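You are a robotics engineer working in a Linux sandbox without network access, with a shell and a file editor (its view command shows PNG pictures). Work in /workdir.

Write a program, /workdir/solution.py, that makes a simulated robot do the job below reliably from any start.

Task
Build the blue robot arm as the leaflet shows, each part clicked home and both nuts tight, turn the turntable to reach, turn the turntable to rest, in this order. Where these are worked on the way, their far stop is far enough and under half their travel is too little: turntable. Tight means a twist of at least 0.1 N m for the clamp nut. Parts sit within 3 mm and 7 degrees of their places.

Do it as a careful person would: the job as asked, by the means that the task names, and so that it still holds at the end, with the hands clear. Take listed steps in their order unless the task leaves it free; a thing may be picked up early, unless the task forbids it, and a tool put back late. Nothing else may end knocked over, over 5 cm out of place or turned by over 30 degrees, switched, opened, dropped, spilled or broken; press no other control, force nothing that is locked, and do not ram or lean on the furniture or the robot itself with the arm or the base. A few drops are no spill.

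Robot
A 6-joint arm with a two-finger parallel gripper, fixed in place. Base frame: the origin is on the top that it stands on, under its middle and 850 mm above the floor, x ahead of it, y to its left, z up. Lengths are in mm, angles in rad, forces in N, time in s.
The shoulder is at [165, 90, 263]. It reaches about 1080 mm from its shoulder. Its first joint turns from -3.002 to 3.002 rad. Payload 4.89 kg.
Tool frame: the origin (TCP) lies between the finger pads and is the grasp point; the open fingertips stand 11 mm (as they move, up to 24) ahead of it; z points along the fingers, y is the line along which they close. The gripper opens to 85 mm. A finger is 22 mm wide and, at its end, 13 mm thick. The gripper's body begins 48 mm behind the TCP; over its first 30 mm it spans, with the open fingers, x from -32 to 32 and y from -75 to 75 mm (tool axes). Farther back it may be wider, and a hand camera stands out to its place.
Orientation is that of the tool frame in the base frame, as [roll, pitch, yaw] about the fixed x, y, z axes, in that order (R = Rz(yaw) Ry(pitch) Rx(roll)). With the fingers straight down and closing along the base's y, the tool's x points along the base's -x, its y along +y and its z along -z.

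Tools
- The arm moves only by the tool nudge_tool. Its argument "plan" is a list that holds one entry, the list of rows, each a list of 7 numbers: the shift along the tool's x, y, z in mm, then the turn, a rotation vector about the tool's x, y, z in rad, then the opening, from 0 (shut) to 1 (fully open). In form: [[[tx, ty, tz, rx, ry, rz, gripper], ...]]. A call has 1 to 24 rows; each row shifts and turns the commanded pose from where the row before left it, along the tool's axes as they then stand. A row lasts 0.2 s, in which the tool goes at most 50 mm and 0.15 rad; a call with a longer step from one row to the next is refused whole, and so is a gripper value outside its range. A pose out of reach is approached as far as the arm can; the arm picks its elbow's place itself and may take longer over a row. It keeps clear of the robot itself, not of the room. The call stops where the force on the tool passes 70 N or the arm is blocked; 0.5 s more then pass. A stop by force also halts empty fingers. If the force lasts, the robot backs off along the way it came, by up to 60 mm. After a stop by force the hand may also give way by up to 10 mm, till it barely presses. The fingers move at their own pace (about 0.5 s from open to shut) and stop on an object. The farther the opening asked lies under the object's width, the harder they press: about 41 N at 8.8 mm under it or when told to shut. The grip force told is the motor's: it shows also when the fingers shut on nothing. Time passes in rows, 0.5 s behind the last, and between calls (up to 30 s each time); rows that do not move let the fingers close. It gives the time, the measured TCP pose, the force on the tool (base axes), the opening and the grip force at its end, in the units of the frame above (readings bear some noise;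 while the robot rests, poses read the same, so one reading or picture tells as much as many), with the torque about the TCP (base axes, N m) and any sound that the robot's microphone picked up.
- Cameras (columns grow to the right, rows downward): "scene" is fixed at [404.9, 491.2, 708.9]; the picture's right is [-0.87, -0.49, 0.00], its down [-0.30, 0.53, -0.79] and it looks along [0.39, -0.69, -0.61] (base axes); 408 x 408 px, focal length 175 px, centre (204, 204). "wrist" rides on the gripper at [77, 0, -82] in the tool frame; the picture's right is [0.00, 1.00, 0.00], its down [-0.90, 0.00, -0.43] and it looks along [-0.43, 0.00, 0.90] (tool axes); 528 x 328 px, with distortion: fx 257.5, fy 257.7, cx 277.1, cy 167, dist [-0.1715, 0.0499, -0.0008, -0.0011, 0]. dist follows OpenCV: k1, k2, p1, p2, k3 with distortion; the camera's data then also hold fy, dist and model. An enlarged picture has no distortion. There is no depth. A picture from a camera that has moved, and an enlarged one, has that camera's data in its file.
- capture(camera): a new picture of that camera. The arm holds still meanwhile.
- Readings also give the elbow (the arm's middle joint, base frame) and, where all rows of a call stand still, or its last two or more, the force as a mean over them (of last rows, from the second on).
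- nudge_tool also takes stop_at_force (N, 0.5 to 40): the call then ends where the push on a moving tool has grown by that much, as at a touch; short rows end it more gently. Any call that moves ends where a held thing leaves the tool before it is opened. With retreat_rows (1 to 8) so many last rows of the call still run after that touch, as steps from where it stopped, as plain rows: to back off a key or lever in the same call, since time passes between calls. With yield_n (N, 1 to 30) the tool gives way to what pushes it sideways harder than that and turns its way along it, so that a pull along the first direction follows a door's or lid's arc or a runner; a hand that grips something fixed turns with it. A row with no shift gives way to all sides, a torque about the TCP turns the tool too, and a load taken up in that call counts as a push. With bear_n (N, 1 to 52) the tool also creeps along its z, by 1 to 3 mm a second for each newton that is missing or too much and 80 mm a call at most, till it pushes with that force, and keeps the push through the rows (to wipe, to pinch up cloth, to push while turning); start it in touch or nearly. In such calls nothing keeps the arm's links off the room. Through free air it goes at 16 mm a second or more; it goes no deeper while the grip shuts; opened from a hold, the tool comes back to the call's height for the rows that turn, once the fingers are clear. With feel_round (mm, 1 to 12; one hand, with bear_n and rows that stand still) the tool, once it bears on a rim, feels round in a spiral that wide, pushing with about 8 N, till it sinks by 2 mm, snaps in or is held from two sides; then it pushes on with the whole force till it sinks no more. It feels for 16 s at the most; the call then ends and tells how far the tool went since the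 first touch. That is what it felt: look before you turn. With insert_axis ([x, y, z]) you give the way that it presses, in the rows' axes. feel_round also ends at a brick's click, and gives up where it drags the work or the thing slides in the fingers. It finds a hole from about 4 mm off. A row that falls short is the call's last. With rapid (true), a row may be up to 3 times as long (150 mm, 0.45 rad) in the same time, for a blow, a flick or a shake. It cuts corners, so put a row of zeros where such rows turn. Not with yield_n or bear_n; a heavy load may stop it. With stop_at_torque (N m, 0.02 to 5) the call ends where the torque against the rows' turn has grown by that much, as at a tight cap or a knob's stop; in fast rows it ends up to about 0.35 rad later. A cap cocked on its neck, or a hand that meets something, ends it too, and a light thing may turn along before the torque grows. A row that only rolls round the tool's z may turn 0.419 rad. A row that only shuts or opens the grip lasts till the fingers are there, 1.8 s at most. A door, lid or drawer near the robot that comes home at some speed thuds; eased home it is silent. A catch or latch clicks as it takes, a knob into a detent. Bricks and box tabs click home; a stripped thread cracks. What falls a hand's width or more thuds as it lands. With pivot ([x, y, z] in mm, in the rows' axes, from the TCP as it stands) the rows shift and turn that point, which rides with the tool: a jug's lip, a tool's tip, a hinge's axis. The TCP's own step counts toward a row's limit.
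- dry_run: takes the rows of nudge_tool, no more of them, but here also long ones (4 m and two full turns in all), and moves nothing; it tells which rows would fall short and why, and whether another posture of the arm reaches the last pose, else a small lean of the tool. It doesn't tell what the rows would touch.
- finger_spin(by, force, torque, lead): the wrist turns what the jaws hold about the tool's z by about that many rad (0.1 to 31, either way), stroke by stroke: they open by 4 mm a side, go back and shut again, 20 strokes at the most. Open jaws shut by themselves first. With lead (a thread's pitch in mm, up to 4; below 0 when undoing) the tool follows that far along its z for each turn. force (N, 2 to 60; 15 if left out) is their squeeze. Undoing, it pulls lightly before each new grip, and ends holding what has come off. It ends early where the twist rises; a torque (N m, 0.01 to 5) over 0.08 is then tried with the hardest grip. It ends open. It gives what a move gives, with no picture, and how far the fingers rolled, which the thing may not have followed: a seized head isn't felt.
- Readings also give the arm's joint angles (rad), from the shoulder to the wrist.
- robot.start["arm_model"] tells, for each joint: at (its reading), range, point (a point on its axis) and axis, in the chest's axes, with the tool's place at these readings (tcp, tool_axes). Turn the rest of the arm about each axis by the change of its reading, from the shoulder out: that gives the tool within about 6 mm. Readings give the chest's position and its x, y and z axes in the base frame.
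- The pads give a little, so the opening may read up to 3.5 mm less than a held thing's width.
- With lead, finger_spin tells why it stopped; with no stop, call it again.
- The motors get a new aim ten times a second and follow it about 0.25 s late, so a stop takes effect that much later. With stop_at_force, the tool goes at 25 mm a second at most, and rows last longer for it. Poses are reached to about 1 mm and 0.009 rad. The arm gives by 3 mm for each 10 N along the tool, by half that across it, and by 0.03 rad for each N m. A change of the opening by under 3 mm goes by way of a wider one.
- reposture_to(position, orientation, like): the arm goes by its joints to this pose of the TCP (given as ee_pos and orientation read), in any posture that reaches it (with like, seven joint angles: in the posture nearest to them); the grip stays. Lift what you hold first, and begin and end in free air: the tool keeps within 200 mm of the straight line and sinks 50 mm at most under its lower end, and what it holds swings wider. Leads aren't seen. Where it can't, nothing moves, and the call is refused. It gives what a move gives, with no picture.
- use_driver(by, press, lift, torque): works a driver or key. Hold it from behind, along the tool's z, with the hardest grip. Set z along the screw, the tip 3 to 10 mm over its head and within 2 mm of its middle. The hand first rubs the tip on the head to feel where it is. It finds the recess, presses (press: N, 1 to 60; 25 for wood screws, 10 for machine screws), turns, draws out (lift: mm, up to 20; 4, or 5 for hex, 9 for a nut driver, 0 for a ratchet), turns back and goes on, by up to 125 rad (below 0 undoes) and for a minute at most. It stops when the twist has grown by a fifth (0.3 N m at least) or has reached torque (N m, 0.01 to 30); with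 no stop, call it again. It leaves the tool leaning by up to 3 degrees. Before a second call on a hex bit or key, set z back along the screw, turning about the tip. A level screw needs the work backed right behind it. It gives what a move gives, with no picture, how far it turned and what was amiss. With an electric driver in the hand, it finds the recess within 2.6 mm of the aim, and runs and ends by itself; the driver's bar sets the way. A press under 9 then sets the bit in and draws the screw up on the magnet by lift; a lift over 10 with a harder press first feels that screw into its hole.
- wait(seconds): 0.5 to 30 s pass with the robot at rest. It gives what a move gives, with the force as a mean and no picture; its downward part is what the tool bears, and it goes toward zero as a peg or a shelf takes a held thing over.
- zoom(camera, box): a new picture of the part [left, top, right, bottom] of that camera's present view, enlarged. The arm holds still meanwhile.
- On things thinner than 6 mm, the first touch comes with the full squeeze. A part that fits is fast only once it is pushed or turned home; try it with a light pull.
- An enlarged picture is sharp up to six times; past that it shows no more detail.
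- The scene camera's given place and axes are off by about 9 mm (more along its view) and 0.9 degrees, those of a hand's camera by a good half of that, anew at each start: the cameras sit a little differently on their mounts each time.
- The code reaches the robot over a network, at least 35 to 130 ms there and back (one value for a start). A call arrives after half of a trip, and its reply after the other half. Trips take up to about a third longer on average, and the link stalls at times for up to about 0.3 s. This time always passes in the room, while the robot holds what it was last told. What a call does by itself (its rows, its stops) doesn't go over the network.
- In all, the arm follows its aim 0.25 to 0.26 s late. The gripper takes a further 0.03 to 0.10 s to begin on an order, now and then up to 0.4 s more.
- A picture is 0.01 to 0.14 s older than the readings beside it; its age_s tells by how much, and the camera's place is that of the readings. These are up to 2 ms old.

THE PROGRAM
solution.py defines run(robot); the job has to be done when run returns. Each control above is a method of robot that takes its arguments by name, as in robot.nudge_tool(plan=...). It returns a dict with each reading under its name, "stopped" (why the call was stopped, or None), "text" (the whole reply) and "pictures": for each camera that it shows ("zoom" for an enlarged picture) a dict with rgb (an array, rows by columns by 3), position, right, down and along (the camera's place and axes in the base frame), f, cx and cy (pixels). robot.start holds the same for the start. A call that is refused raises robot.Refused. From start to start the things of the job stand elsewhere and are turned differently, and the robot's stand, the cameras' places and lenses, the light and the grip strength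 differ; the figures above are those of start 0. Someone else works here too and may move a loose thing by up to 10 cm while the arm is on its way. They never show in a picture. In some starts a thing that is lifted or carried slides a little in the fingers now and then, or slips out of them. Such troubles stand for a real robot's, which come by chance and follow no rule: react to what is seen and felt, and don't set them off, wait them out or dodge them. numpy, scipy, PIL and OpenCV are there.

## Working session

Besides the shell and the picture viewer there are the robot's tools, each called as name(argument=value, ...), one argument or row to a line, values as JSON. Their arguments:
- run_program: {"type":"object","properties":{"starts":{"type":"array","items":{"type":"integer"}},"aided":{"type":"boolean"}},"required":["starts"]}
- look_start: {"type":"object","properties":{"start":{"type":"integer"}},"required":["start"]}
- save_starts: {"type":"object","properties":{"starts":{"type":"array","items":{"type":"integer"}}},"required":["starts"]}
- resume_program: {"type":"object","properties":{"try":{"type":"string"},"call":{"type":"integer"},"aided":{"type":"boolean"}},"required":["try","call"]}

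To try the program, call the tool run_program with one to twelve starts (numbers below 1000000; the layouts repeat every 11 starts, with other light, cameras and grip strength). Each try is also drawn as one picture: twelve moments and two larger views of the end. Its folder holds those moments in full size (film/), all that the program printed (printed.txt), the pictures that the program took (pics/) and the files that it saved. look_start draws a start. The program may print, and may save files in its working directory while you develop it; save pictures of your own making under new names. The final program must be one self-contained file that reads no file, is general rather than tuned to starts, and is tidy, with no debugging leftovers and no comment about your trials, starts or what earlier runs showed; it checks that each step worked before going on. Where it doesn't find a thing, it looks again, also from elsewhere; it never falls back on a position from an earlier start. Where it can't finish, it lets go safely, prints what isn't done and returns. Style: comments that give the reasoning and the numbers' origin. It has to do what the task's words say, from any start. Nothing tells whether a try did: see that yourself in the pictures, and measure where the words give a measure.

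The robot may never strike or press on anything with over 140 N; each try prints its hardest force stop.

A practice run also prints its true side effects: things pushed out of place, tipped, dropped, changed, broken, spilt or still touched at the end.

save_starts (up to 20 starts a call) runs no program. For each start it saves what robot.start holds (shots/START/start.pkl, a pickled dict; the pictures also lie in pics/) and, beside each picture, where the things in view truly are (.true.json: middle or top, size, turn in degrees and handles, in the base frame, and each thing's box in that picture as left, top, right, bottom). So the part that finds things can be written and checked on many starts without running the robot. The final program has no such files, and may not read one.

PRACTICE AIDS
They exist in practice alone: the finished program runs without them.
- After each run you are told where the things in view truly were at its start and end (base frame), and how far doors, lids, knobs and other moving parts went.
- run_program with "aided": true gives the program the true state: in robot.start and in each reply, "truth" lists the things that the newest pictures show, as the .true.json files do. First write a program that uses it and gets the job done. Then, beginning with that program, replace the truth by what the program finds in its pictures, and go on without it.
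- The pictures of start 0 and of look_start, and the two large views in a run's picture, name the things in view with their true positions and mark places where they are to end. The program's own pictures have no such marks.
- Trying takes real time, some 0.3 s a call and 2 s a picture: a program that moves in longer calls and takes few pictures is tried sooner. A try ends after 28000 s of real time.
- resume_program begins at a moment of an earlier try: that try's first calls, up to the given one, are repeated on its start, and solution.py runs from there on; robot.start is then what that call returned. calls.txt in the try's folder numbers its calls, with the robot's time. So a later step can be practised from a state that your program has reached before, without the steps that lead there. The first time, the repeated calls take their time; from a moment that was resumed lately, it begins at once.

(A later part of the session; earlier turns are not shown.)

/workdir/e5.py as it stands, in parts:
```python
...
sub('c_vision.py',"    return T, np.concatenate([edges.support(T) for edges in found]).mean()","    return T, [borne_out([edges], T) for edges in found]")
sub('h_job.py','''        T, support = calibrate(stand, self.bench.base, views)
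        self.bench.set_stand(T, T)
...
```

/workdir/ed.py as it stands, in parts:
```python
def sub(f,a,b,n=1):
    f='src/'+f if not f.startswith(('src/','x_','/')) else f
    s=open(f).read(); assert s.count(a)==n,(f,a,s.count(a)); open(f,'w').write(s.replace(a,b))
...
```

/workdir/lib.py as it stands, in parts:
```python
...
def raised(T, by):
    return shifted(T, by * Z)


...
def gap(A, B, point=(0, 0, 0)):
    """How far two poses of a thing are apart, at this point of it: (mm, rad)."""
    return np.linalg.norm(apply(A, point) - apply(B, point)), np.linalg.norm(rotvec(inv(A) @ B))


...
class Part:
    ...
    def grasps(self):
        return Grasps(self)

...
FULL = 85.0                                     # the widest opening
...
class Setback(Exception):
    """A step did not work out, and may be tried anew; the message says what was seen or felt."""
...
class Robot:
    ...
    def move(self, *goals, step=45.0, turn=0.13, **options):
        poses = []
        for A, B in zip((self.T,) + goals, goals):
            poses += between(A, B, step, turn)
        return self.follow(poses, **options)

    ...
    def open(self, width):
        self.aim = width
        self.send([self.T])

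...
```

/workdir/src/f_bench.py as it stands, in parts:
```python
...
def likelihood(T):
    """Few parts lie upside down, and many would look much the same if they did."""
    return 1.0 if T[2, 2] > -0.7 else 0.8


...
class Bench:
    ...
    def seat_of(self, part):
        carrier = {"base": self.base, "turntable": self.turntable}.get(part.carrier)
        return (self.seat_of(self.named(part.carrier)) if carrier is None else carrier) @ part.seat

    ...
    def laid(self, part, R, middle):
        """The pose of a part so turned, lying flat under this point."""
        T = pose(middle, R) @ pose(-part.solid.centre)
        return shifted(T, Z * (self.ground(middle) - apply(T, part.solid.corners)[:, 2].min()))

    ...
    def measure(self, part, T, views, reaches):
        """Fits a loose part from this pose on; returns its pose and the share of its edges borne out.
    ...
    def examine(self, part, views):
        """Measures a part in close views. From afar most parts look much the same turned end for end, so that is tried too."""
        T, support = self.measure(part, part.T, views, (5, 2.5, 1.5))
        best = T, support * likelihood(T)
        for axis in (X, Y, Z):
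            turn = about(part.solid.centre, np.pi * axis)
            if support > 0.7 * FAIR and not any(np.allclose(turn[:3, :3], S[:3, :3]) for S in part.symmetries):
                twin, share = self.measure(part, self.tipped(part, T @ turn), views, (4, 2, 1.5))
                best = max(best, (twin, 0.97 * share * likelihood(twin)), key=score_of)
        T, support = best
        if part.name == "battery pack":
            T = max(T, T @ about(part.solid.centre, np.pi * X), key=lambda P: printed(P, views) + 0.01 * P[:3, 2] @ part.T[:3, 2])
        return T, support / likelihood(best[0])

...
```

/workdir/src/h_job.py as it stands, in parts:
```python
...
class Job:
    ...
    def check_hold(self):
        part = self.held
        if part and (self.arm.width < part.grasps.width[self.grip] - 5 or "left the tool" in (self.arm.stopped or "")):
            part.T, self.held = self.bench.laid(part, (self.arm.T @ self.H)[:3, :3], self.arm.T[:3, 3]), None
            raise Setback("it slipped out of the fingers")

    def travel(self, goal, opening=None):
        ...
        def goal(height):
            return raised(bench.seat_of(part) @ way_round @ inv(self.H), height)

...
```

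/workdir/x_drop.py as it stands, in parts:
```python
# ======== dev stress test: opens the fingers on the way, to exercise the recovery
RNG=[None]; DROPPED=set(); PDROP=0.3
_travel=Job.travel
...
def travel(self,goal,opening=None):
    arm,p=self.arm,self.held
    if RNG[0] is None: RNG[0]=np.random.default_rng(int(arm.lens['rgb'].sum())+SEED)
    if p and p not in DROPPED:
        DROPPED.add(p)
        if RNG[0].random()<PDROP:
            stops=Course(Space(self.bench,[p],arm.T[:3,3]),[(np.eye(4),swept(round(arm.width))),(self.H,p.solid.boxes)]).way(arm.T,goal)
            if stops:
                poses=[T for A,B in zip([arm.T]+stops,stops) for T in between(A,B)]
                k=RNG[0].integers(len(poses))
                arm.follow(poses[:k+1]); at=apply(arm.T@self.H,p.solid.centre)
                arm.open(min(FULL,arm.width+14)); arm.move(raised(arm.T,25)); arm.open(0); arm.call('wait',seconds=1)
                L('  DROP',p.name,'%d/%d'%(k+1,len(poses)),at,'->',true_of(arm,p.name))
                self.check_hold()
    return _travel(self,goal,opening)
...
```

```bash
cd /workdir; awk '/DROP clamp bar/{f=1} f' runs/033_start62/log.txt | cut -c1-170 | head -14; awk '/DROP shoulder/{f=1} f' runs/033_start30/log.txt | cut -c1-170 | head -14; awk '/== forearm/{f=1} f' runs/033_start31/log.txt | cut -c1-170 | head -8; grep -B3 -A3 "met something" runs/033_start25/log.txt | cut -c1-170; grep -h DROP runs/033*/log.txt | wc -l
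```

```text
 426   DROP clamp bar 10/10 [851.2 217.5 120.5] -> [([852.0, 217.0, 93.0], 176.0, 0)]
 426   SETBACK it slipped out of the fingers
 426 == clamp bar  rt 921 cpu 241
 433   examine 0.14 [850.9 214.7  70.9][  3.9  -0.2 172.9] moved 3.1 0.09 ['o25', 'o26']
 433   search 2 {'clamp bar': 0.0}
 444   search 2 {'clamp bar': 0.0}
 477   search 9 {'clamp bar': 0.0, 'green cla': 0.43}
 562   search 23 {'clamp bar': 0.0}
 660   search 23 {'clamp bar': 0.0}
 660 GIVING UP Traceback (most recent call last):
  File "solution.py", line 2476, in run
    try: job.do()
         ~~~~~~^^
  File "solution.py", line 2391, in do
 241   DROP shoulder servo 24/27 [856.7 199.4 186.2] -> [([865.0, 302.0, 27.0], -8.0, 42)]
 241   SETBACK it slipped out of the fingers
 241 == shoulder servo  rt 463 cpu 82
 248   examine 0.03 [865.5 214.8  67.1][1.1 5.2 2.9] moved 3.2 0.12 ['o11', 'o12']
 248   search 2 {'shoulder ': 0.0}
 276   search 2 {'shoulder ': 0.23}
 314   examine 0.13 [861.2 295.2   0.5][ -1.4   0.3 157.7] moved 1.3 0.04 ['o13', 'o14']
 314   search 2 {'shoulder ': 0.0}
 361   search 9 {'shoulder ': 0.0}
 460   search 23 {'shoulder ': 0.28}
 499   examine 0.09 [293.8 219.   26.1][  84.3   36.4 -172.8] moved 1.5 0.10 ['o15', 'o16']
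 499   search 2 {'shoulder ': 0.0}
 588   search 23 {'shoulder ': 0.25}
 627   examine 0.09 [296.7 268.6  19.6][-83.4 -70.3 169. ] moved 5.0 0.07 ['o17', 'o18']
1238 == forearm  rt 1906 cpu 235
1250   examine 0.41 [561.7 -68.4  18.1][-100.8   -5.9  152.5] moved 1.2 0.02 ['o63', 'o64']
1250   search 2 {'forearm': 0.41}
1250   take w21.4+12 tip[-41.   3.  11.] dir[-0.3  1.   0. ] lean 14 roll 0.0 cost 12.2 seat 
1280   holds w21.9 44N [-0.5  0.  -0.2][ 0.  -0.2  0. ]
1283      nudge_ {} h=-141.3 F [-0.8  0.5 -0.2] w35.6 ['heard: thud']
1286   DROP forearm 1/37 [ 596.7 -108.2   59.5] -> [([636.0, -293.0, -843.0], -77.0, 90)]
1286   SETBACK it slipped out of the fingers
1137   examine 0.50 [ 364.7 -272.7   11.7][89.8 -0.2 -2. ] moved 0.6 0.00 ['o47', 'o48']
1137   take w39.8+12 tip[-12.  21. 101.] dir[ 0.  -0.5 -0.9] lean 60 roll 0.1 cost 6.9 seat 
1148      nudge_ {'stop_at_force': 6} [ 349.  -398.7   47.8] F [ 0.  -1.3  0.3] w52.7 ['stopped in row 6: force']
1149   SETBACK the fingers met something on their way to it
1149 == upper arm  rt 1892 cpu 272
1158   examine 0.49 [ 364.7 -272.6   11.7][89.8 -0.1 -2.1] moved 0.2 0.00 ['o49', 'o50']
1158   take w39.8+12 tip[-12.  21. 101.] dir[ 0.  -0.5 -0.9] lean 60 roll 0.1 cost 8.4 seat 
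33
```

```bash
cd /workdir; python - <<'E'
from ed import *
sub('h_job.py','''        part = self.held
        if part and (self.arm.width < part.grasps.width[self.grip] - 5 or "left the tool" in (self.arm.stopped or "")):
            part.T, self.held = self.bench.laid(part, (self.arm.T @ self.H)[:3, :3], self.arm.T[:3, 3]), None
            raise Setback("it slipped out of the fingers")
''','''        """A part that has left the fingers will first be sought right under them: in its seat, if that is there."""
        arm, part = self.arm, self.held
        if part and (arm.width < part.grasps.width[self.grip] - 5 or "left the tool" in (arm.stopped or "")):
            T, seat, self.held = arm.T @ self.H, self.bench.seat_of(part), None
            part.T = seat if np.linalg.norm((T - seat)[:2, 3]) < 15 else self.bench.laid(part, T[:3, :3], arm.T[:3, 3])
            raise Setback("it slipped out of the fingers")
''')
sub('f_bench.py','''        T, support = self.measure(part, part.T, views, (5, 2.5, 1.5))
        best = T, support * likelihood(T)
''','''        heights = range(0, part.depth, 5) if gap(part.T, self.seat_of(part))[0] < 1 else [0]      # it may stick part way in its seat
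        T, support = max((self.measure(part, raised(part.T, height), views, (5, 2.5, 1.5)) for height in heights), key=score_of)
        best = T, support * likelihood(T)
''')
s=open('x_drop.py').read().replace('k=RNG[0].integers(len(poses))','k=len(poses)-1').replace('PDROP=0.3','PDROP=0.5').replace('if p and p not in DROPPED:','if p and p not in DROPPED and np.linalg.norm((goal@self.H-self.bench.seat_of(p))[:2,3])<10:').replace('arm.open(min(FULL,arm.width+14)); arm.move(raised(arm.T,25))','arm.open(min(FULL,arm.width+7)); arm.move(raised(arm.T,20))')
open('x_drop2.py','w').write(s)
E
./mk.sh x_log.py x_drop2.py; python -c "import solution"
```

```text
(no output)
```

run_program(
  starts=[62,24,26,27,30],
  aided=true,
)

```text
start 62: the program ran to its end; ended at 1225 s after 466 calls; force stops 0; side effects: none; picture: runs/034_start62/film.png
truly, at the start (base frame, mm): robot arm base middle [867.0, 200.0, 31.0], turned -3.0 degrees; clamp bar middle [858.0, 41.0, 9.0], turned -179.0 degrees; control board middle [965.0, 53.0, 10.0], turned 121.0 degrees; battery pack middle [619.0, -89.0, 18.0], turned 79.0 degrees; shoulder servo middle [519.0, 128.0, 19.0], turned 85.0 degrees; clamp nut middle [308.0, 65.0, 7.0], turned 26.0 degrees; upper arm middle [421.0, 69.0, 27.0], turned 110.0 degrees; elbow servo middle [358.0, -35.0, 18.0], turned -103.0 degrees; servo clip middle [555.0, -46.0, 21.0], turned 121.0 degrees; forearm middle [719.0, -85.0, 28.0], turned -164.0 degrees; claw plate middle [712.0, 56.0, 19.0], turned 3.0 degrees; claw servo middle [459.0, -100.0, 15.0], turned -61.0 degrees; claw finger middle [722.0, 0.0, 14.0], turned 179.0 degrees; claw finger middle [604.0, 105.0, 10.0], turned -167.0 degrees; turntable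 middle [851.0, 204.0, 68.0], turned to 0.0 degrees (shut 0.0, open 120.0); robot arm leaflet middle [562.0, 409.0, 133.0], turned -1.0 degrees
truly, at the end (base frame, mm): robot arm base middle [866.0, 200.0, 31.0], turned -3.0 degrees; clamp bar middle [852.0, 217.0, 93.0], turned 177.0 degrees; control board middle [948.0, 173.0, 26.0], turned -3.0 degrees; battery pack middle [950.0, 227.0, 22.0], turned -4.0 degrees; shoulder servo middle [850.0, 203.0, 88.0], turned -4.0 degrees; clamp nut middle [930.0, 200.0, 18.0], turned -157.0 degrees; clamp nut middle [817.0, 219.0, 104.0], turned 146.0 degrees; upper arm middle [421.0, 69.0, 27.0], turned 110.0 degrees; elbow servo middle [358.0, -35.0, 18.0], turned -103.0 degrees; servo clip middle [555.0, -46.0, 21.0], turned 121.0 degrees; forearm middle [719.0, -85.0, 28.0], turned -164.0 degrees; claw plate middle [712.0, 56.0, 19.0], turned 3.0 degrees; claw servo middle [459.0, -100.0, 15.0], turned -61.0 degrees; claw finger middle [722.0, 0.0, 14.0], turned 179.0 degrees; claw finger middle [604.0, 105.0, 10.0], turned -167.0 degrees; turntable middle [850.0, 204.0, 68.0], turned to 0.0 degrees (shut 0.0, open 120.0)
truly, parts that move: turntable turns from 0 (shut) to 120 (open) degrees: 0 at the start, 0 to 6.7 on the way, 0 at the end; wire drawer slides from 0 (shut) to 118 (open) mm: 0 at the start, 0 to 0 on the way, 0 at the end; fifth-lowest-row far-right drawer slides from 0 (shut) to 118 (open) mm: 4 at the start, 4 to 4 on the way, 4 at the end; motors drawer slides from 0 (shut) to 118 (open) mm: 0 at the start, 0 to 0 on the way, 0 at the end
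battery pack: it slipped out of the fingers
shoulder servo: it slipped out of the fingers
shoulder servo: it slipped out of the fingers
clamp bar: it slipped out of the fingers
right clamp nut: it slipped out of the fingers
right clamp nut: no grip on it was found
right clamp nut: no grip on it was found
right clamp nut: no grip on it was found
right clamp nut: no grip on it was found
right clamp nut: no grip on it was found
right clamp nut: no grip on it was found
right clamp nut: no grip on it was found
right clamp nut: no grip on it was found
right clamp nut: no grip on it was found
right clamp nut: no grip on it was found
right clamp nut: no grip on it was found
right clamp nut: no grip on it was found
Giving up the right clamp nut could not be put in
Not done: the right clamp nut is not in; the upper arm is not in; the elbow servo is not in; the servo clip is not in; the forearm is not in; the claw plate is not in; the claw servo is not in; the green claw finger is not in; the blue claw finger is not in; the turntable was not turned to REACH; the turntable was not turned back to REST.

start 24: the program ran to its end; ended at 1686 s after 844 calls; force stops 9, the hardest at 75 N; side effects: none; picture: runs/034_start24/film.png
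truly, at the start (base frame, mm): robot arm base middle [885.0, 205.0, 31.0], turned 0.0 degrees; clamp bar middle [447.0, -101.0, 4.0], turned -5.0 degrees; control board middle [914.0, 78.0, 18.0], turned -80.0 degrees; battery pack middle [861.0, -67.0, 19.0], turned 19.0 degrees; shoulder servo middle [426.0, 126.0, 19.0], turned 71.0 degrees; clamp nut middle [934.0, -23.0, 15.0], turned 81.0 degrees; clamp nut middle [592.0, -109.0, 7.0], turned -123.0 degrees; upper arm middle [521.0, 110.0, 23.0], turned 91.0 degrees; elbow servo middle [584.0, 62.0, 26.0], turned -168.0 degrees; servo clip middle [666.0, 127.0, 13.0], turned -2.0 degrees; forearm middle [505.0, -35.0, 28.0], turned -30.0 degrees; claw plate middle [830.0, 70.0, 19.0], turned 148.0 degrees; claw servo middle [683.0, 40.0, 23.0], turned 179.0 degrees; claw finger middle [696.0, -15.0, 14.0], turned 24.0 degrees; claw finger middle [735.0, 118.0, 11.0], turned 83.0 degrees; turntable middle [869.0, 208.0, 68.0], turned to 0.0 degrees (shut 0.0, open 120.0)
truly, at the end (base frame, mm): robot arm base middle [885.0, 205.0, 31.0], turned 0.0 degrees; clamp bar middle [869.0, 222.0, 93.0], turned 0.0 degrees; battery pack middle [967.0, 237.0, 21.0], turned 1.0 degrees; shoulder servo middle [868.0, 207.0, 88.0], turned 0.0 degrees; clamp nut middle [834.0, 221.0, 104.0], turned 104.0 degrees; upper arm middle [521.0, 110.0, 23.0], turned 91.0 degrees; elbow servo middle [584.0, 62.0, 26.0], turned -168.0 degrees; servo clip middle [666.0, 127.0, 13.0], turned -2.0 degrees; forearm middle [505.0, -35.0, 28.0], turned -30.0 degrees; claw plate middle [830.0, 70.0, 19.0], turned 148.0 degrees; claw servo middle [683.0, 40.0, 23.0], turned 179.0 degrees; claw finger middle [696.0, -15.0, 14.0],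 turned 24.0 degrees; claw finger middle [735.0, 118.0, 11.0], turned 83.0 degrees; turntable middle [869.0, 208.0, 68.0], turned to 0.4 degrees (shut 0.0, open 120.0); plywood parts board middle [710.0, 5.0, 12.0], turned 0.0 degrees
truly, parts that move: turntable turns from 0 (shut) to 120 (open) degrees: 0 at the start, 0 to 0.8 on the way, 0.4 at the end
s shut to 42 mm on it, not to 37
shoulder servo: the fingers shut to 42 mm on it, not to 37
clamp bar: it slipped out of the fingers
right clamp nut: it slipped out of the fingers
right clamp nut: the arm stopped on its way: stopped in row 1: the force on the tool passed its limit at 70 N (the readings are from after the stop); the commanded pose is now the measured one
right clamp nut: the arm stopped on its way: stopped in row 1: the force on the tool passed its limit at 70 N (the readings are from after the stop); the commanded pose is now the measured one
right clamp nut: the arm stopped on its way: stopped in row 1: the force on the tool passed its limit at 70 N (the readings are from after the stop); the commanded pose is now the measured one
right clamp nut: the arm stopped on its way: stopped in row 1: the force on the tool passed its limit at 70 N (the readings are from after the stop); the commanded pose is now the measured one
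right clamp nut: it no longer lies where it did
right clamp nut: it no longer lies where it did
right clamp nut: it no longer lies where it did
right clamp nut: the arm stopped on its way: stopped in row 2: the force on the tool passed its limit at 75 N (the readings are from after the stop); the commanded pose is now the measured one
right clamp nut: it no longer lies where it did
right clamp nut: the arm stopped on its way: stopped in row 2: the force on the tool passed its limit at 70 N (the readings are from after the stop); the commanded pose is now the measured one
right clamp nut: the arm stopped on its way: stopped in row 2: the force on the tool passed its limit at 70 N (the readings are from after the stop); the commanded pose is now the measured one
right clamp nut: the arm stopped on its way: stopped in row 2: the force on the tool passed its limit at 70 N (the readings are from after the stop); the commanded pose is now the measured one
right clamp nut: the arm stopped on its way: stopped in row 1: the force on the tool passed its limit at 70 N (the readings are from after the stop); the commanded pose is now the measured one
Giving up the right clamp nut could not be put in
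Not done: the right clamp nut is not in; the upper arm is not in; the elbow servo is not in; the servo clip is not in; the forearm is not in; the claw plate is not in; the claw servo is not in; the green claw finger is not in; the blue claw finger is not in; the turntable was not turned to REACH; the turntable was not turned back to REST.

start 26: the program ran to its end; ended at 1251 s after 596 calls; force stops 0; side effects: none; picture: runs/034_start26/film.png
truly, at the start (base frame, mm): robot arm base middle [885.0, 205.0, 31.0], turned 0.0 degrees; clamp bar middle [719.0, 1.0, 12.0], turned -143.0 degrees; control board middle [674.0, 128.0, 10.0], turned 13.0 degrees; battery pack middle [1052.0, -49.0, 11.0], turned -68.0 degrees; shoulder servo middle [811.0, -84.0, 27.0], turned -88.0 degrees; clamp nut middle [474.0, 12.0, 7.0], turned 162.0 degrees; clamp nut middle [748.0, -110.0, 7.0], turned -57.0 degrees; upper arm middle [459.0, 78.0, 23.0], turned 79.0 degrees; elbow servo middle [418.0, 21.0, 18.0], turned -163.0 degrees; servo clip middle [568.0, -16.0, 21.0], turned -152.0 degrees; forearm middle [632.0, -118.0, 7.0], turned -165.0 degrees; claw plate middle [1022.0, 65.0, 11.0], turned -161.0 degrees; claw servo middle [803.0, 9.0, 23.0], turned 121.0 degrees; claw finger middle [974.0, -27.0, 6.0], turned -7.0 degrees; claw finger middle [848.0, 71.0, 14.0], turned 73.0 degrees; turntable middle [869.0, 208.0, 68.0], turned to 0.0 degrees (shut 0.0, open 120.0)
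truly, at the end (base frame, mm): robot arm base middle [884.0, 205.0, 31.0], turned 0.0 degrees; clamp bar middle [869.0, 221.0, 93.0], turned 180.0 degrees; control board middle [967.0, 183.0, 26.0], turned 0.0 degrees; battery pack middle [966.0, 237.0, 21.0], turned 0.0 degrees; shoulder servo middle [868.0, 207.0, 88.0], turned 0.0 degrees; clamp nut middle [834.0, 221.0, 104.0], turned 147.0 degrees; upper arm middle [845.0, 202.0, 145.0], turned 0.0 degrees; elbow servo middle [418.0, 21.0, 18.0], turned -163.0 degrees; servo clip middle [568.0, -16.0, 21.0], turned -152.0 degrees; forearm middle [632.0, -118.0, 7.0], turned -165.0 degrees; claw plate middle [1022.0, 65.0, 11.0], turned -161.0 degrees; claw servo middle [803.0, 9.0, 23.0], turned 121.0 degrees; claw finger middle [974.0, -27.0, 6.0], turned -7.0 degrees; claw finger middle [848.0, 71.0, 14.0], turned 73.0 degrees; turntable middle [868.0, 209.0, 68.0], turned to 0.0 degrees (shut 0.0, open 120.0); plywood parts board middle [710.0, 5.0, 12.0], turned 0.0 degrees
truly, parts that move: turntable turns from 0 (shut) to 120 (open) degrees: 0 at the start, 0 to 0.8 on the way, 0 at the end
battery pack: it slipped out of the fingers
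shoulder servo: it slipped out of the fingers
upper arm: it slipped out of the fingers
Giving up the upper arm was not found
Not done: the upper arm is not in; the elbow servo is not in; the servo clip is not in; the forearm is not in; the claw plate is not in; the claw servo is not in; the green claw finger is not in; the blue claw finger is not in; the turntable was not turned to REACH; the turntable was not turned back to REST.

start 27: the program ran to its end; ended at 1239 s after 600 calls; force stops 0; side effects: none; picture: runs/034_start27/film.png
truly, at the start (base frame, mm): robot arm base middle [885.0, 205.0, 31.0], turned 0.0 degrees; clamp bar middle [1030.0, 37.0, 4.0], turned 98.0 degrees; control board middle [896.0, 52.0, 18.0], turned 88.0 degrees; battery pack middle [927.0, -17.0, 19.0], turned 38.0 degrees; shoulder servo middle [574.0, 106.0, 25.0], turned 32.0 degrees; clamp nut middle [859.0, -95.0, 7.0], turned -144.0 degrees; clamp nut middle [482.0, 123.0, 7.0], turned 177.0 degrees; upper arm middle [670.0, 117.0, 23.0], turned -54.0 degrees; elbow servo middle [700.0, -16.0, 26.0], turned -65.0 degrees; servo clip middle [447.0, 41.0, 13.0], turned -170.0 degrees; forearm middle [697.0, -97.0, 20.0], turned 175.0 degrees; claw plate middle [793.0, 76.0, 19.0], turned 163.0 degrees; claw servo middle [807.0, -4.0, 23.0], turned -46.0 degrees; claw finger middle [525.0, -13.0, 14.0], turned -70.0 degrees; claw finger middle [805.0, -52.0, 14.0], turned 0.0 degrees; turntable middle [869.0, 208.0, 68.0], turned to 0.0 degrees (shut 0.0, open 120.0)
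truly, at the end (base frame, mm): robot arm base middle [884.0, 205.0, 31.0], turned 0.0 degrees; clamp bar middle [868.0, 221.0, 93.0], turned -180.0 degrees; control board middle [967.0, 184.0, 26.0], turned 0.0 degrees; battery pack middle [966.0, 238.0, 21.0], turned 0.0 degrees; shoulder servo middle [868.0, 207.0, 88.0], turned 0.0 degrees; clamp nut middle [834.0, 221.0, 104.0], turned 171.0 degrees; upper arm middle [845.0, 201.0, 145.0], turned 1.0 degrees; elbow servo middle [700.0, -16.0, 26.0], turned -65.0 degrees; servo clip middle [447.0, 41.0, 13.0], turned -170.0 degrees; forearm middle [697.0, -97.0, 20.0], turned 175.0 degrees; claw plate middle [793.0, 76.0, 19.0], turned 163.0 degrees; claw servo middle [807.0, -4.0, 23.0], turned -46.0 degrees; claw finger middle [525.0, -13.0, 14.0], turned -70.0 degrees; claw finger middle [805.0, -52.0, 14.0], turned 0.0 degrees; turntable middle [868.0, 208.0, 68.0], turned to 0.0 degrees (shut 0.0, open 120.0); plywood parts board middle [710.0, 5.0, 12.0], turned 0.0 degrees
truly, parts that move: turntable turns from 0 (shut) to 120 (open) degrees: 0 at the start, 0 to 1.6 on the way, 0 at the end
control board: it slipped out of the fingers
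shoulder servo: it slipped out of the fingers
clamp bar: the fingers shut to 0 mm on it, not to 16
upper arm: it slipped out of the fingers
Giving up the upper arm was not found
Not done: the upper arm is not in; the elbow servo is not in; the servo clip is not in; the forearm is not in; the claw plate is not in; the claw servo is not in; the green claw finger is not in; the blue claw finger is not in; the turntable was not turned to REACH; the turntable was not turned back to REST.

start 30: the program ran to its end; ended at 893 s after 335 calls; force stops 0; side effects: none; picture: runs/034_start30/film.png
truly, at the start (base frame, mm): robot arm base middle [885.0, 205.0, 31.0], turned 0.0 degrees; clamp bar middle [562.0, -51.0, 12.0], turned -64.0 degrees; control board middle [877.0, 53.0, 18.0], turned 63.0 degrees; battery pack middle [962.0, 33.0, 15.0], turned 16.0 degrees; shoulder servo middle [575.0, 131.0, 19.0], turned 166.0 degrees; clamp nut middle [995.0, 100.0, 7.0], turned -125.0 degrees; upper arm middle [685.0, 97.0, 27.0], turned -71.0 degrees; elbow servo middle [460.0, 131.0, 18.0], turned 163.0 degrees; servo clip middle [876.0, -69.0, 17.0], turned -112.0 degrees; forearm middle [429.0, -34.0, 20.0], turned -138.0 degrees; claw plate middle [1075.0, 20.0, 11.0], turned 25.0 degrees; claw servo middle [796.0, 93.0, 23.0], turned 43.0 degrees; claw finger middle [713.0, -58.0, 14.0], turned 0.0 degrees; claw finger middle [822.0, -67.0, 14.0], turned -114.0 degrees; turntable middle [869.0, 208.0, 68.0], turned to 0.0 degrees (shut 0.0, open 120.0)
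truly, at the end (base frame, mm): robot arm base middle [885.0, 205.0, 31.0], turned 0.0 degrees; clamp bar middle [889.0, 308.0, 4.0], turned -2.0 degrees; control board middle [968.0, 183.0, 26.0], turned 0.0 degrees; battery pack middle [967.0, 237.0, 22.0], turned -1.0 degrees; shoulder servo middle [869.0, 207.0, 88.0], turned 0.0 degrees; clamp nut middle [726.0, 52.0, 15.0], turned 46.0 degrees; clamp nut middle [995.0, 100.0, 7.0], turned -125.0 degrees; upper arm middle [685.0, 97.0, 27.0], turned -71.0 degrees; elbow servo middle [460.0, 131.0, 18.0], turned 163.0 degrees; servo clip middle [876.0, -69.0, 17.0], turned -112.0 degrees; forearm middle [429.0, -34.0, 20.0], turned -138.0 degrees; claw plate middle [1075.0, 20.0, 11.0], turned 25.0 degrees; claw servo middle [796.0, 93.0, 23.0], turned 43.0 degrees; claw finger middle [713.0, -58.0, 14.0], turned 0.0 degrees; claw finger middle [822.0, -67.0, 14.0], turned -114.0 degrees; turntable middle [869.0, 208.0, 68.0], turned to 0.0 degrees (shut 0.0, open 120.0)
truly, parts that move: turntable turns from 0 (shut) to 120 (open) degrees: 0 at the start, 0 to 0 on the way, 0 at the end; sweep button slides from 0 (shut) to 3 (open) mm: -0 at the start, -0 to -0 on the way, -0 at the end
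shoulder servo: it slipped out of the fingers
clamp bar: it slipped out of the fingers
clamp bar: no grip on it was found
clamp bar: no grip on it was found
clamp bar: no grip on it was found
clamp bar: no grip on it was found
clamp bar: no grip on it was found
clamp bar: no grip on it was found
clamp bar: no grip on it was found
clamp bar: no grip on it was found
clamp bar: no grip on it was found
clamp bar: no grip on it was found
clamp bar: no grip on it was found
clamp bar: no grip on it was found
clamp bar: no grip on it was found
Giving up the clamp bar could not be put in
Not done: the clamp bar is not in; the left clamp nut is not in; the right clamp nut is not in; the upper arm is not in; the elbow servo is not in; the servo clip is not in; the forearm is not in; the claw plate is not in; the claw servo is not in; the green claw finger is not in; the blue claw finger is not in; the turntable was not turned to REACH; the turntable was not turned back to REST.
```

```bash
cd /workdir && ls runs | tail -20 && wc -l src/*.py && cat mk.sh && cat x_drop2.py && cat x_log.py
```

```text
032_start62
032_start63
032_start64
032_start65
032_start66
032_start67
032_start68
033_start24
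033_start25
033_start26
033_start27
033_start28
033_start30
033_start31
033_start62
034_start24
034_start26
034_start27
034_start30
034_start62
   103 src/a_head.py
   120 src/b_solid.py
   360 src/c_vision.py
   221 src/d_kit.py
   198 src/e_arm.py
   291 src/f_bench.py
   512 src/g_plan.py
   612 src/h_job.py
  2417 total
#!/bin/bash
# lib.py = all modules; solution.py = lib + given main
cd /workdir; cat src/*.py > lib.py
if [ -n "$1" ]; then cat lib.py "$@" > solution.py; else cp lib.py solution.py; fi

# ======== dev stress test: opens the fingers on the way, to exercise the recovery
RNG=[None]; DROPPED=set(); PDROP=0.5
_travel=Job.travel
def true_of(arm,name,cam='scene'):
    r=arm.robot.capture(camera=cam); key=name.split()[-1] if 'nut' in name or 'finger' in name else name
    return [(t['centre'],t.get('yaw'),t.get('tilt')) for t in r.get('truth',[]) if key in t['name']]
def travel(self,goal,opening=None):
    arm,p=self.arm,self.held
    if RNG[0] is None: RNG[0]=np.random.default_rng(int(arm.lens['rgb'].sum())+SEED)
    if p and p not in DROPPED and np.linalg.norm((goal@self.H-self.bench.seat_of(p))[:2,3])<10:
        DROPPED.add(p)
        if RNG[0].random()<PDROP:
            stops=Course(Space(self.bench,[p],arm.T[:3,3]),[(np.eye(4),swept(round(arm.width))),(self.H,p.solid.boxes)]).way(arm.T,goal)
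            if stops:
                poses=[T for A,B in zip([arm.T]+stops,stops) for T in between(A,B)]
                k=len(poses)-1
                arm.follow(poses[:k+1]); at=apply(arm.T@self.H,p.solid.centre)
                arm.open(min(FULL,arm.width+7)); arm.move(raised(arm.T,20)); arm.open(0); arm.call('wait',seconds=1)
                L('  DROP',p.name,'%d/%d'%(k+1,len(poses)),at,'->',true_of(arm,p.name))
                self.check_hold()
    return _travel(self,goal,opening)
Job.travel=travel
SEED=3


# ======== dev logging
import time,pickle,os,traceback
np.set_printoptions(suppress=True,precision=1,linewidth=250)
LOGF=open('log.txt','w',buffering=1); T00=time.time(); JOB=[None]; NV=[0]; NOW=[0]; DRIFT=[0]; GF=[0]
def L(*a): print('%4.0f'%(NOW[0]),*a,file=LOGF)
def show(T): return '%s%s'%(T[:3,3],Rotation.from_matrix(T[:3,:3]).as_euler('xyz',degrees=True))
def wrapm(cls,name,before=None,after=None):
    f=getattr(cls,name)
    def g(self,*a,**k):
        c=before(self,*a,**k) if before else None
        r=f(self,*a,**k)
        if after: after(self,r,c,*a,**k)
        return r
    setattr(cls,name,g)
def overlay(view,items,tag):
    im=(255*np.clip(view.rgb[...,::-1]*.85,0,1)**.6).astype(np.uint8).copy()
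    for solid,T in items:
        e=Edges(solid,T,view,1,[i for i in items if i[0] is not solid],500)
        if len(e.points):
            for p,s in zip(view.project(apply(T,e.points))[0],e.support(T)): cv2.circle(im,tuple(int(k) for k in p*16),12,(0,255,255) if s>.3 else (255,0,255),-1,cv2.LINE_AA,4)
    NV[0]+=1; cv2.putText(im,'%d %s'%(NV[0],tag),(3,14),0,.5,(0,0,255),1); cv2.imwrite('o%03d.jpg'%NV[0],im); return 'o%d'%NV[0]
STD=('time','ee_pos','orientation','wrist_force','ft_torque','width','grasp_force','joint angles','elbow',"joints allow a turn about the tool's z of",'chest position','chest axes')
def a_call(s,r,c,name,**k):
    extra=[l[:110].replace('the force on the tool changed by as much as was asked','force').split('; the commanded')[0] for l in r['text'].split('\n') if l.split(':')[0] not in STD and l and not l.startswith('mean force')]
    j=JOB[0]; NOW[0]=r['time']; GF[0]=r['grasp_force']
    if name=='wait': DRIFT[0]=gap(c,s.T)[0]
    if extra or 'bear_n' in k:
        L('    ',name[:6],{a:b for a,b in k.items() if a in('bear_n','stop_at_force')},('h=%.1f'%j.height() if j.held else s.T[:3,3]),'F',s.force,'w%.1f'%s.width,extra)
wrapm(Robot,'call',before=lambda s,*a,**k:s.T,after=a_call)
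wrapm(Job,'calibrate',after=lambda s,r,c,*a:L('calibrated',r,show(s.bench.base),s.arm.mount[:3,3],rotvec(s.arm.mount)*1000))
wrapm(Job,'handle',before=lambda s,p,straight=True:L('==',p.name,'' if straight else 'ASIDE','rt %.0f cpu %.0f'%(time.time()-T00,time.process_time())))
wrapm(Bench,'search',after=lambda s,r,c,parts,views,*a:L('  search',len(views),{p.name[:9]:round(float(v),2) for p,v in r.items()}))
wrapm(Bench,'examine',before=lambda s,p,v:p.T,after=lambda s,r,c,p,v:L('  examine %.2f'%r[1],show(r[0]),'moved %.1f %.2f'%gap(c,r[0],p.solid.centre),[overlay(w,[(p.solid,r[0])],p.name) for w in v]))
wrapm(Bench,'track',before=lambda s,*a,**k:s.turntable,after=lambda s,r,c,v,*a,**k:L('  track %.2f'%r,show(inv(c)@s.turntable),'angle %.1f'%np.degrees(s.turned),[overlay(w,list(zip(s.built(),(s.base,s.turntable)))+([(JOB[0].held.solid,JOB[0].arm.T@JOB[0].H)] if JOB[0].held else []),'track') for w in v]))
def a_sits(s,r,c,p,v,*a):
    seat=s.seat_of(p); bl=s.things(but=[p]); T,sup=fit(p.solid,seat,v,(2,1),bl,(.5,.5,.1,.01,.01,.01)); F,o=fit(p.solid,seat,v,(5,2.5,1),bl,(2,2,3,.1,.1,.1))
    L('  sits',p.name,r>=FAIR,'%.2f %.2f'%(sup,o),show(inv(seat)@F),[overlay(w,[(p.solid,T)],'sits') for w in v] if r<FAINT or len(v)==1 else '')
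wrapm(Bench,'in_seat',after=a_sits)
def b_take(s,p,st,v):
    gr=p.grasps; G=gr.G[st.g]; T=st.T@G; w=gr.width[st.g]
    L('  take w%.1f+%d tip%s dir%s lean %.0f roll %.1f cost %.1f'%(w,st.room,apply(G,Z*fingertip(w)).round(0),G[:3,2]+0,np.degrees(angle(T[:3,2],-Z)),roll_of(T),st.cost),'seat' if st.straight else 'PARK','twist %.2f'%st.twist if st.twist else '')
wrapm(Job,'take',before=b_take,after=lambda s,r,c,p,st,v:L('  holds w%.1f %.0fN'%(s.arm.width,GF[0]),show(s.H@p.grasps.G[st.g])))
def a_regard(s,r,c,view):
    p=s.held; sup=lambda H:borne_out([Edges(p.solid,s.arm.T@H,view,1,(),400)],s.arm.T@H)
    pads=pose(Z*(fingertip(s.arm.width)-4)); D=inv(pads)@s.H@inv(c)@pads
    L('  regard %.2f %.2f drift %.1f'%(sup(c),sup(s.H),DRIFT[0]),show(D),'SLIP' if max(np.divide(gap(D,np.eye(4)),(1.5,.06)))>1 else '')
wrapm(Job,'regard',before=lambda s,v:s.H,after=a_regard)
wrapm(Planner,'parking',after=lambda s,r,c,g,H:L('  parking',*([show(T) for T in r] if r else ['NONE'])))
wrapm(Planner,'shove',after=lambda s,r,c:L('  shove',r and (show(r[1]),r[0],r[2])))
wrapm(Job,'seek_base',before=lambda s:s.bench.base,after=lambda s,r,c:L('  SOUGHT BASE',show(inv(c)@s.bench.base)))
wrapm(Job,'is_fast',after=lambda s,r,c:r and L('  FAST'))
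wrapm(Job,'press_home',after=lambda s,r,c:L('  home',r,show(inv(s.bench.seat_of(s.held))@s.arm.T@s.H)))
wrapm(Job,'turn_to',after=lambda s,r,c,g:L('turned',r,'%.1f'%np.degrees(s.bench.turned)))
def dump(j,name): pickle.dump(dict(base=j.bench.base,turntable=j.bench.turntable,board=j.bench.board,parts=[(p.T,p.seated) for p in j.bench.parts],T=j.arm.T,H=j.H,held=j.held and j.held.name,width=j.arm.width),open(name,'wb'))
_init=Setback.__init__
def _si(s,*a): _init(s,*a); L('  SETBACK',*a); dump(JOB[0],'state%04d.pkl'%NOW[0])
Setback.__init__=_si
def run(robot):
    job=JOB[0]=Job(robot)
    try: job.do()
    except (Stuck,Setback,robot.Refused) as t: print('Giving up',t); L('GIVING UP',traceback.format_exc())
    except Exception: print('CRASH',traceback.format_exc()[-600:]); L('CRASH',traceback.format_exc()); return
    job.finish(); L('END rt %.0f cpu %.0f'%(time.time()-T00,time.process_time()))
```

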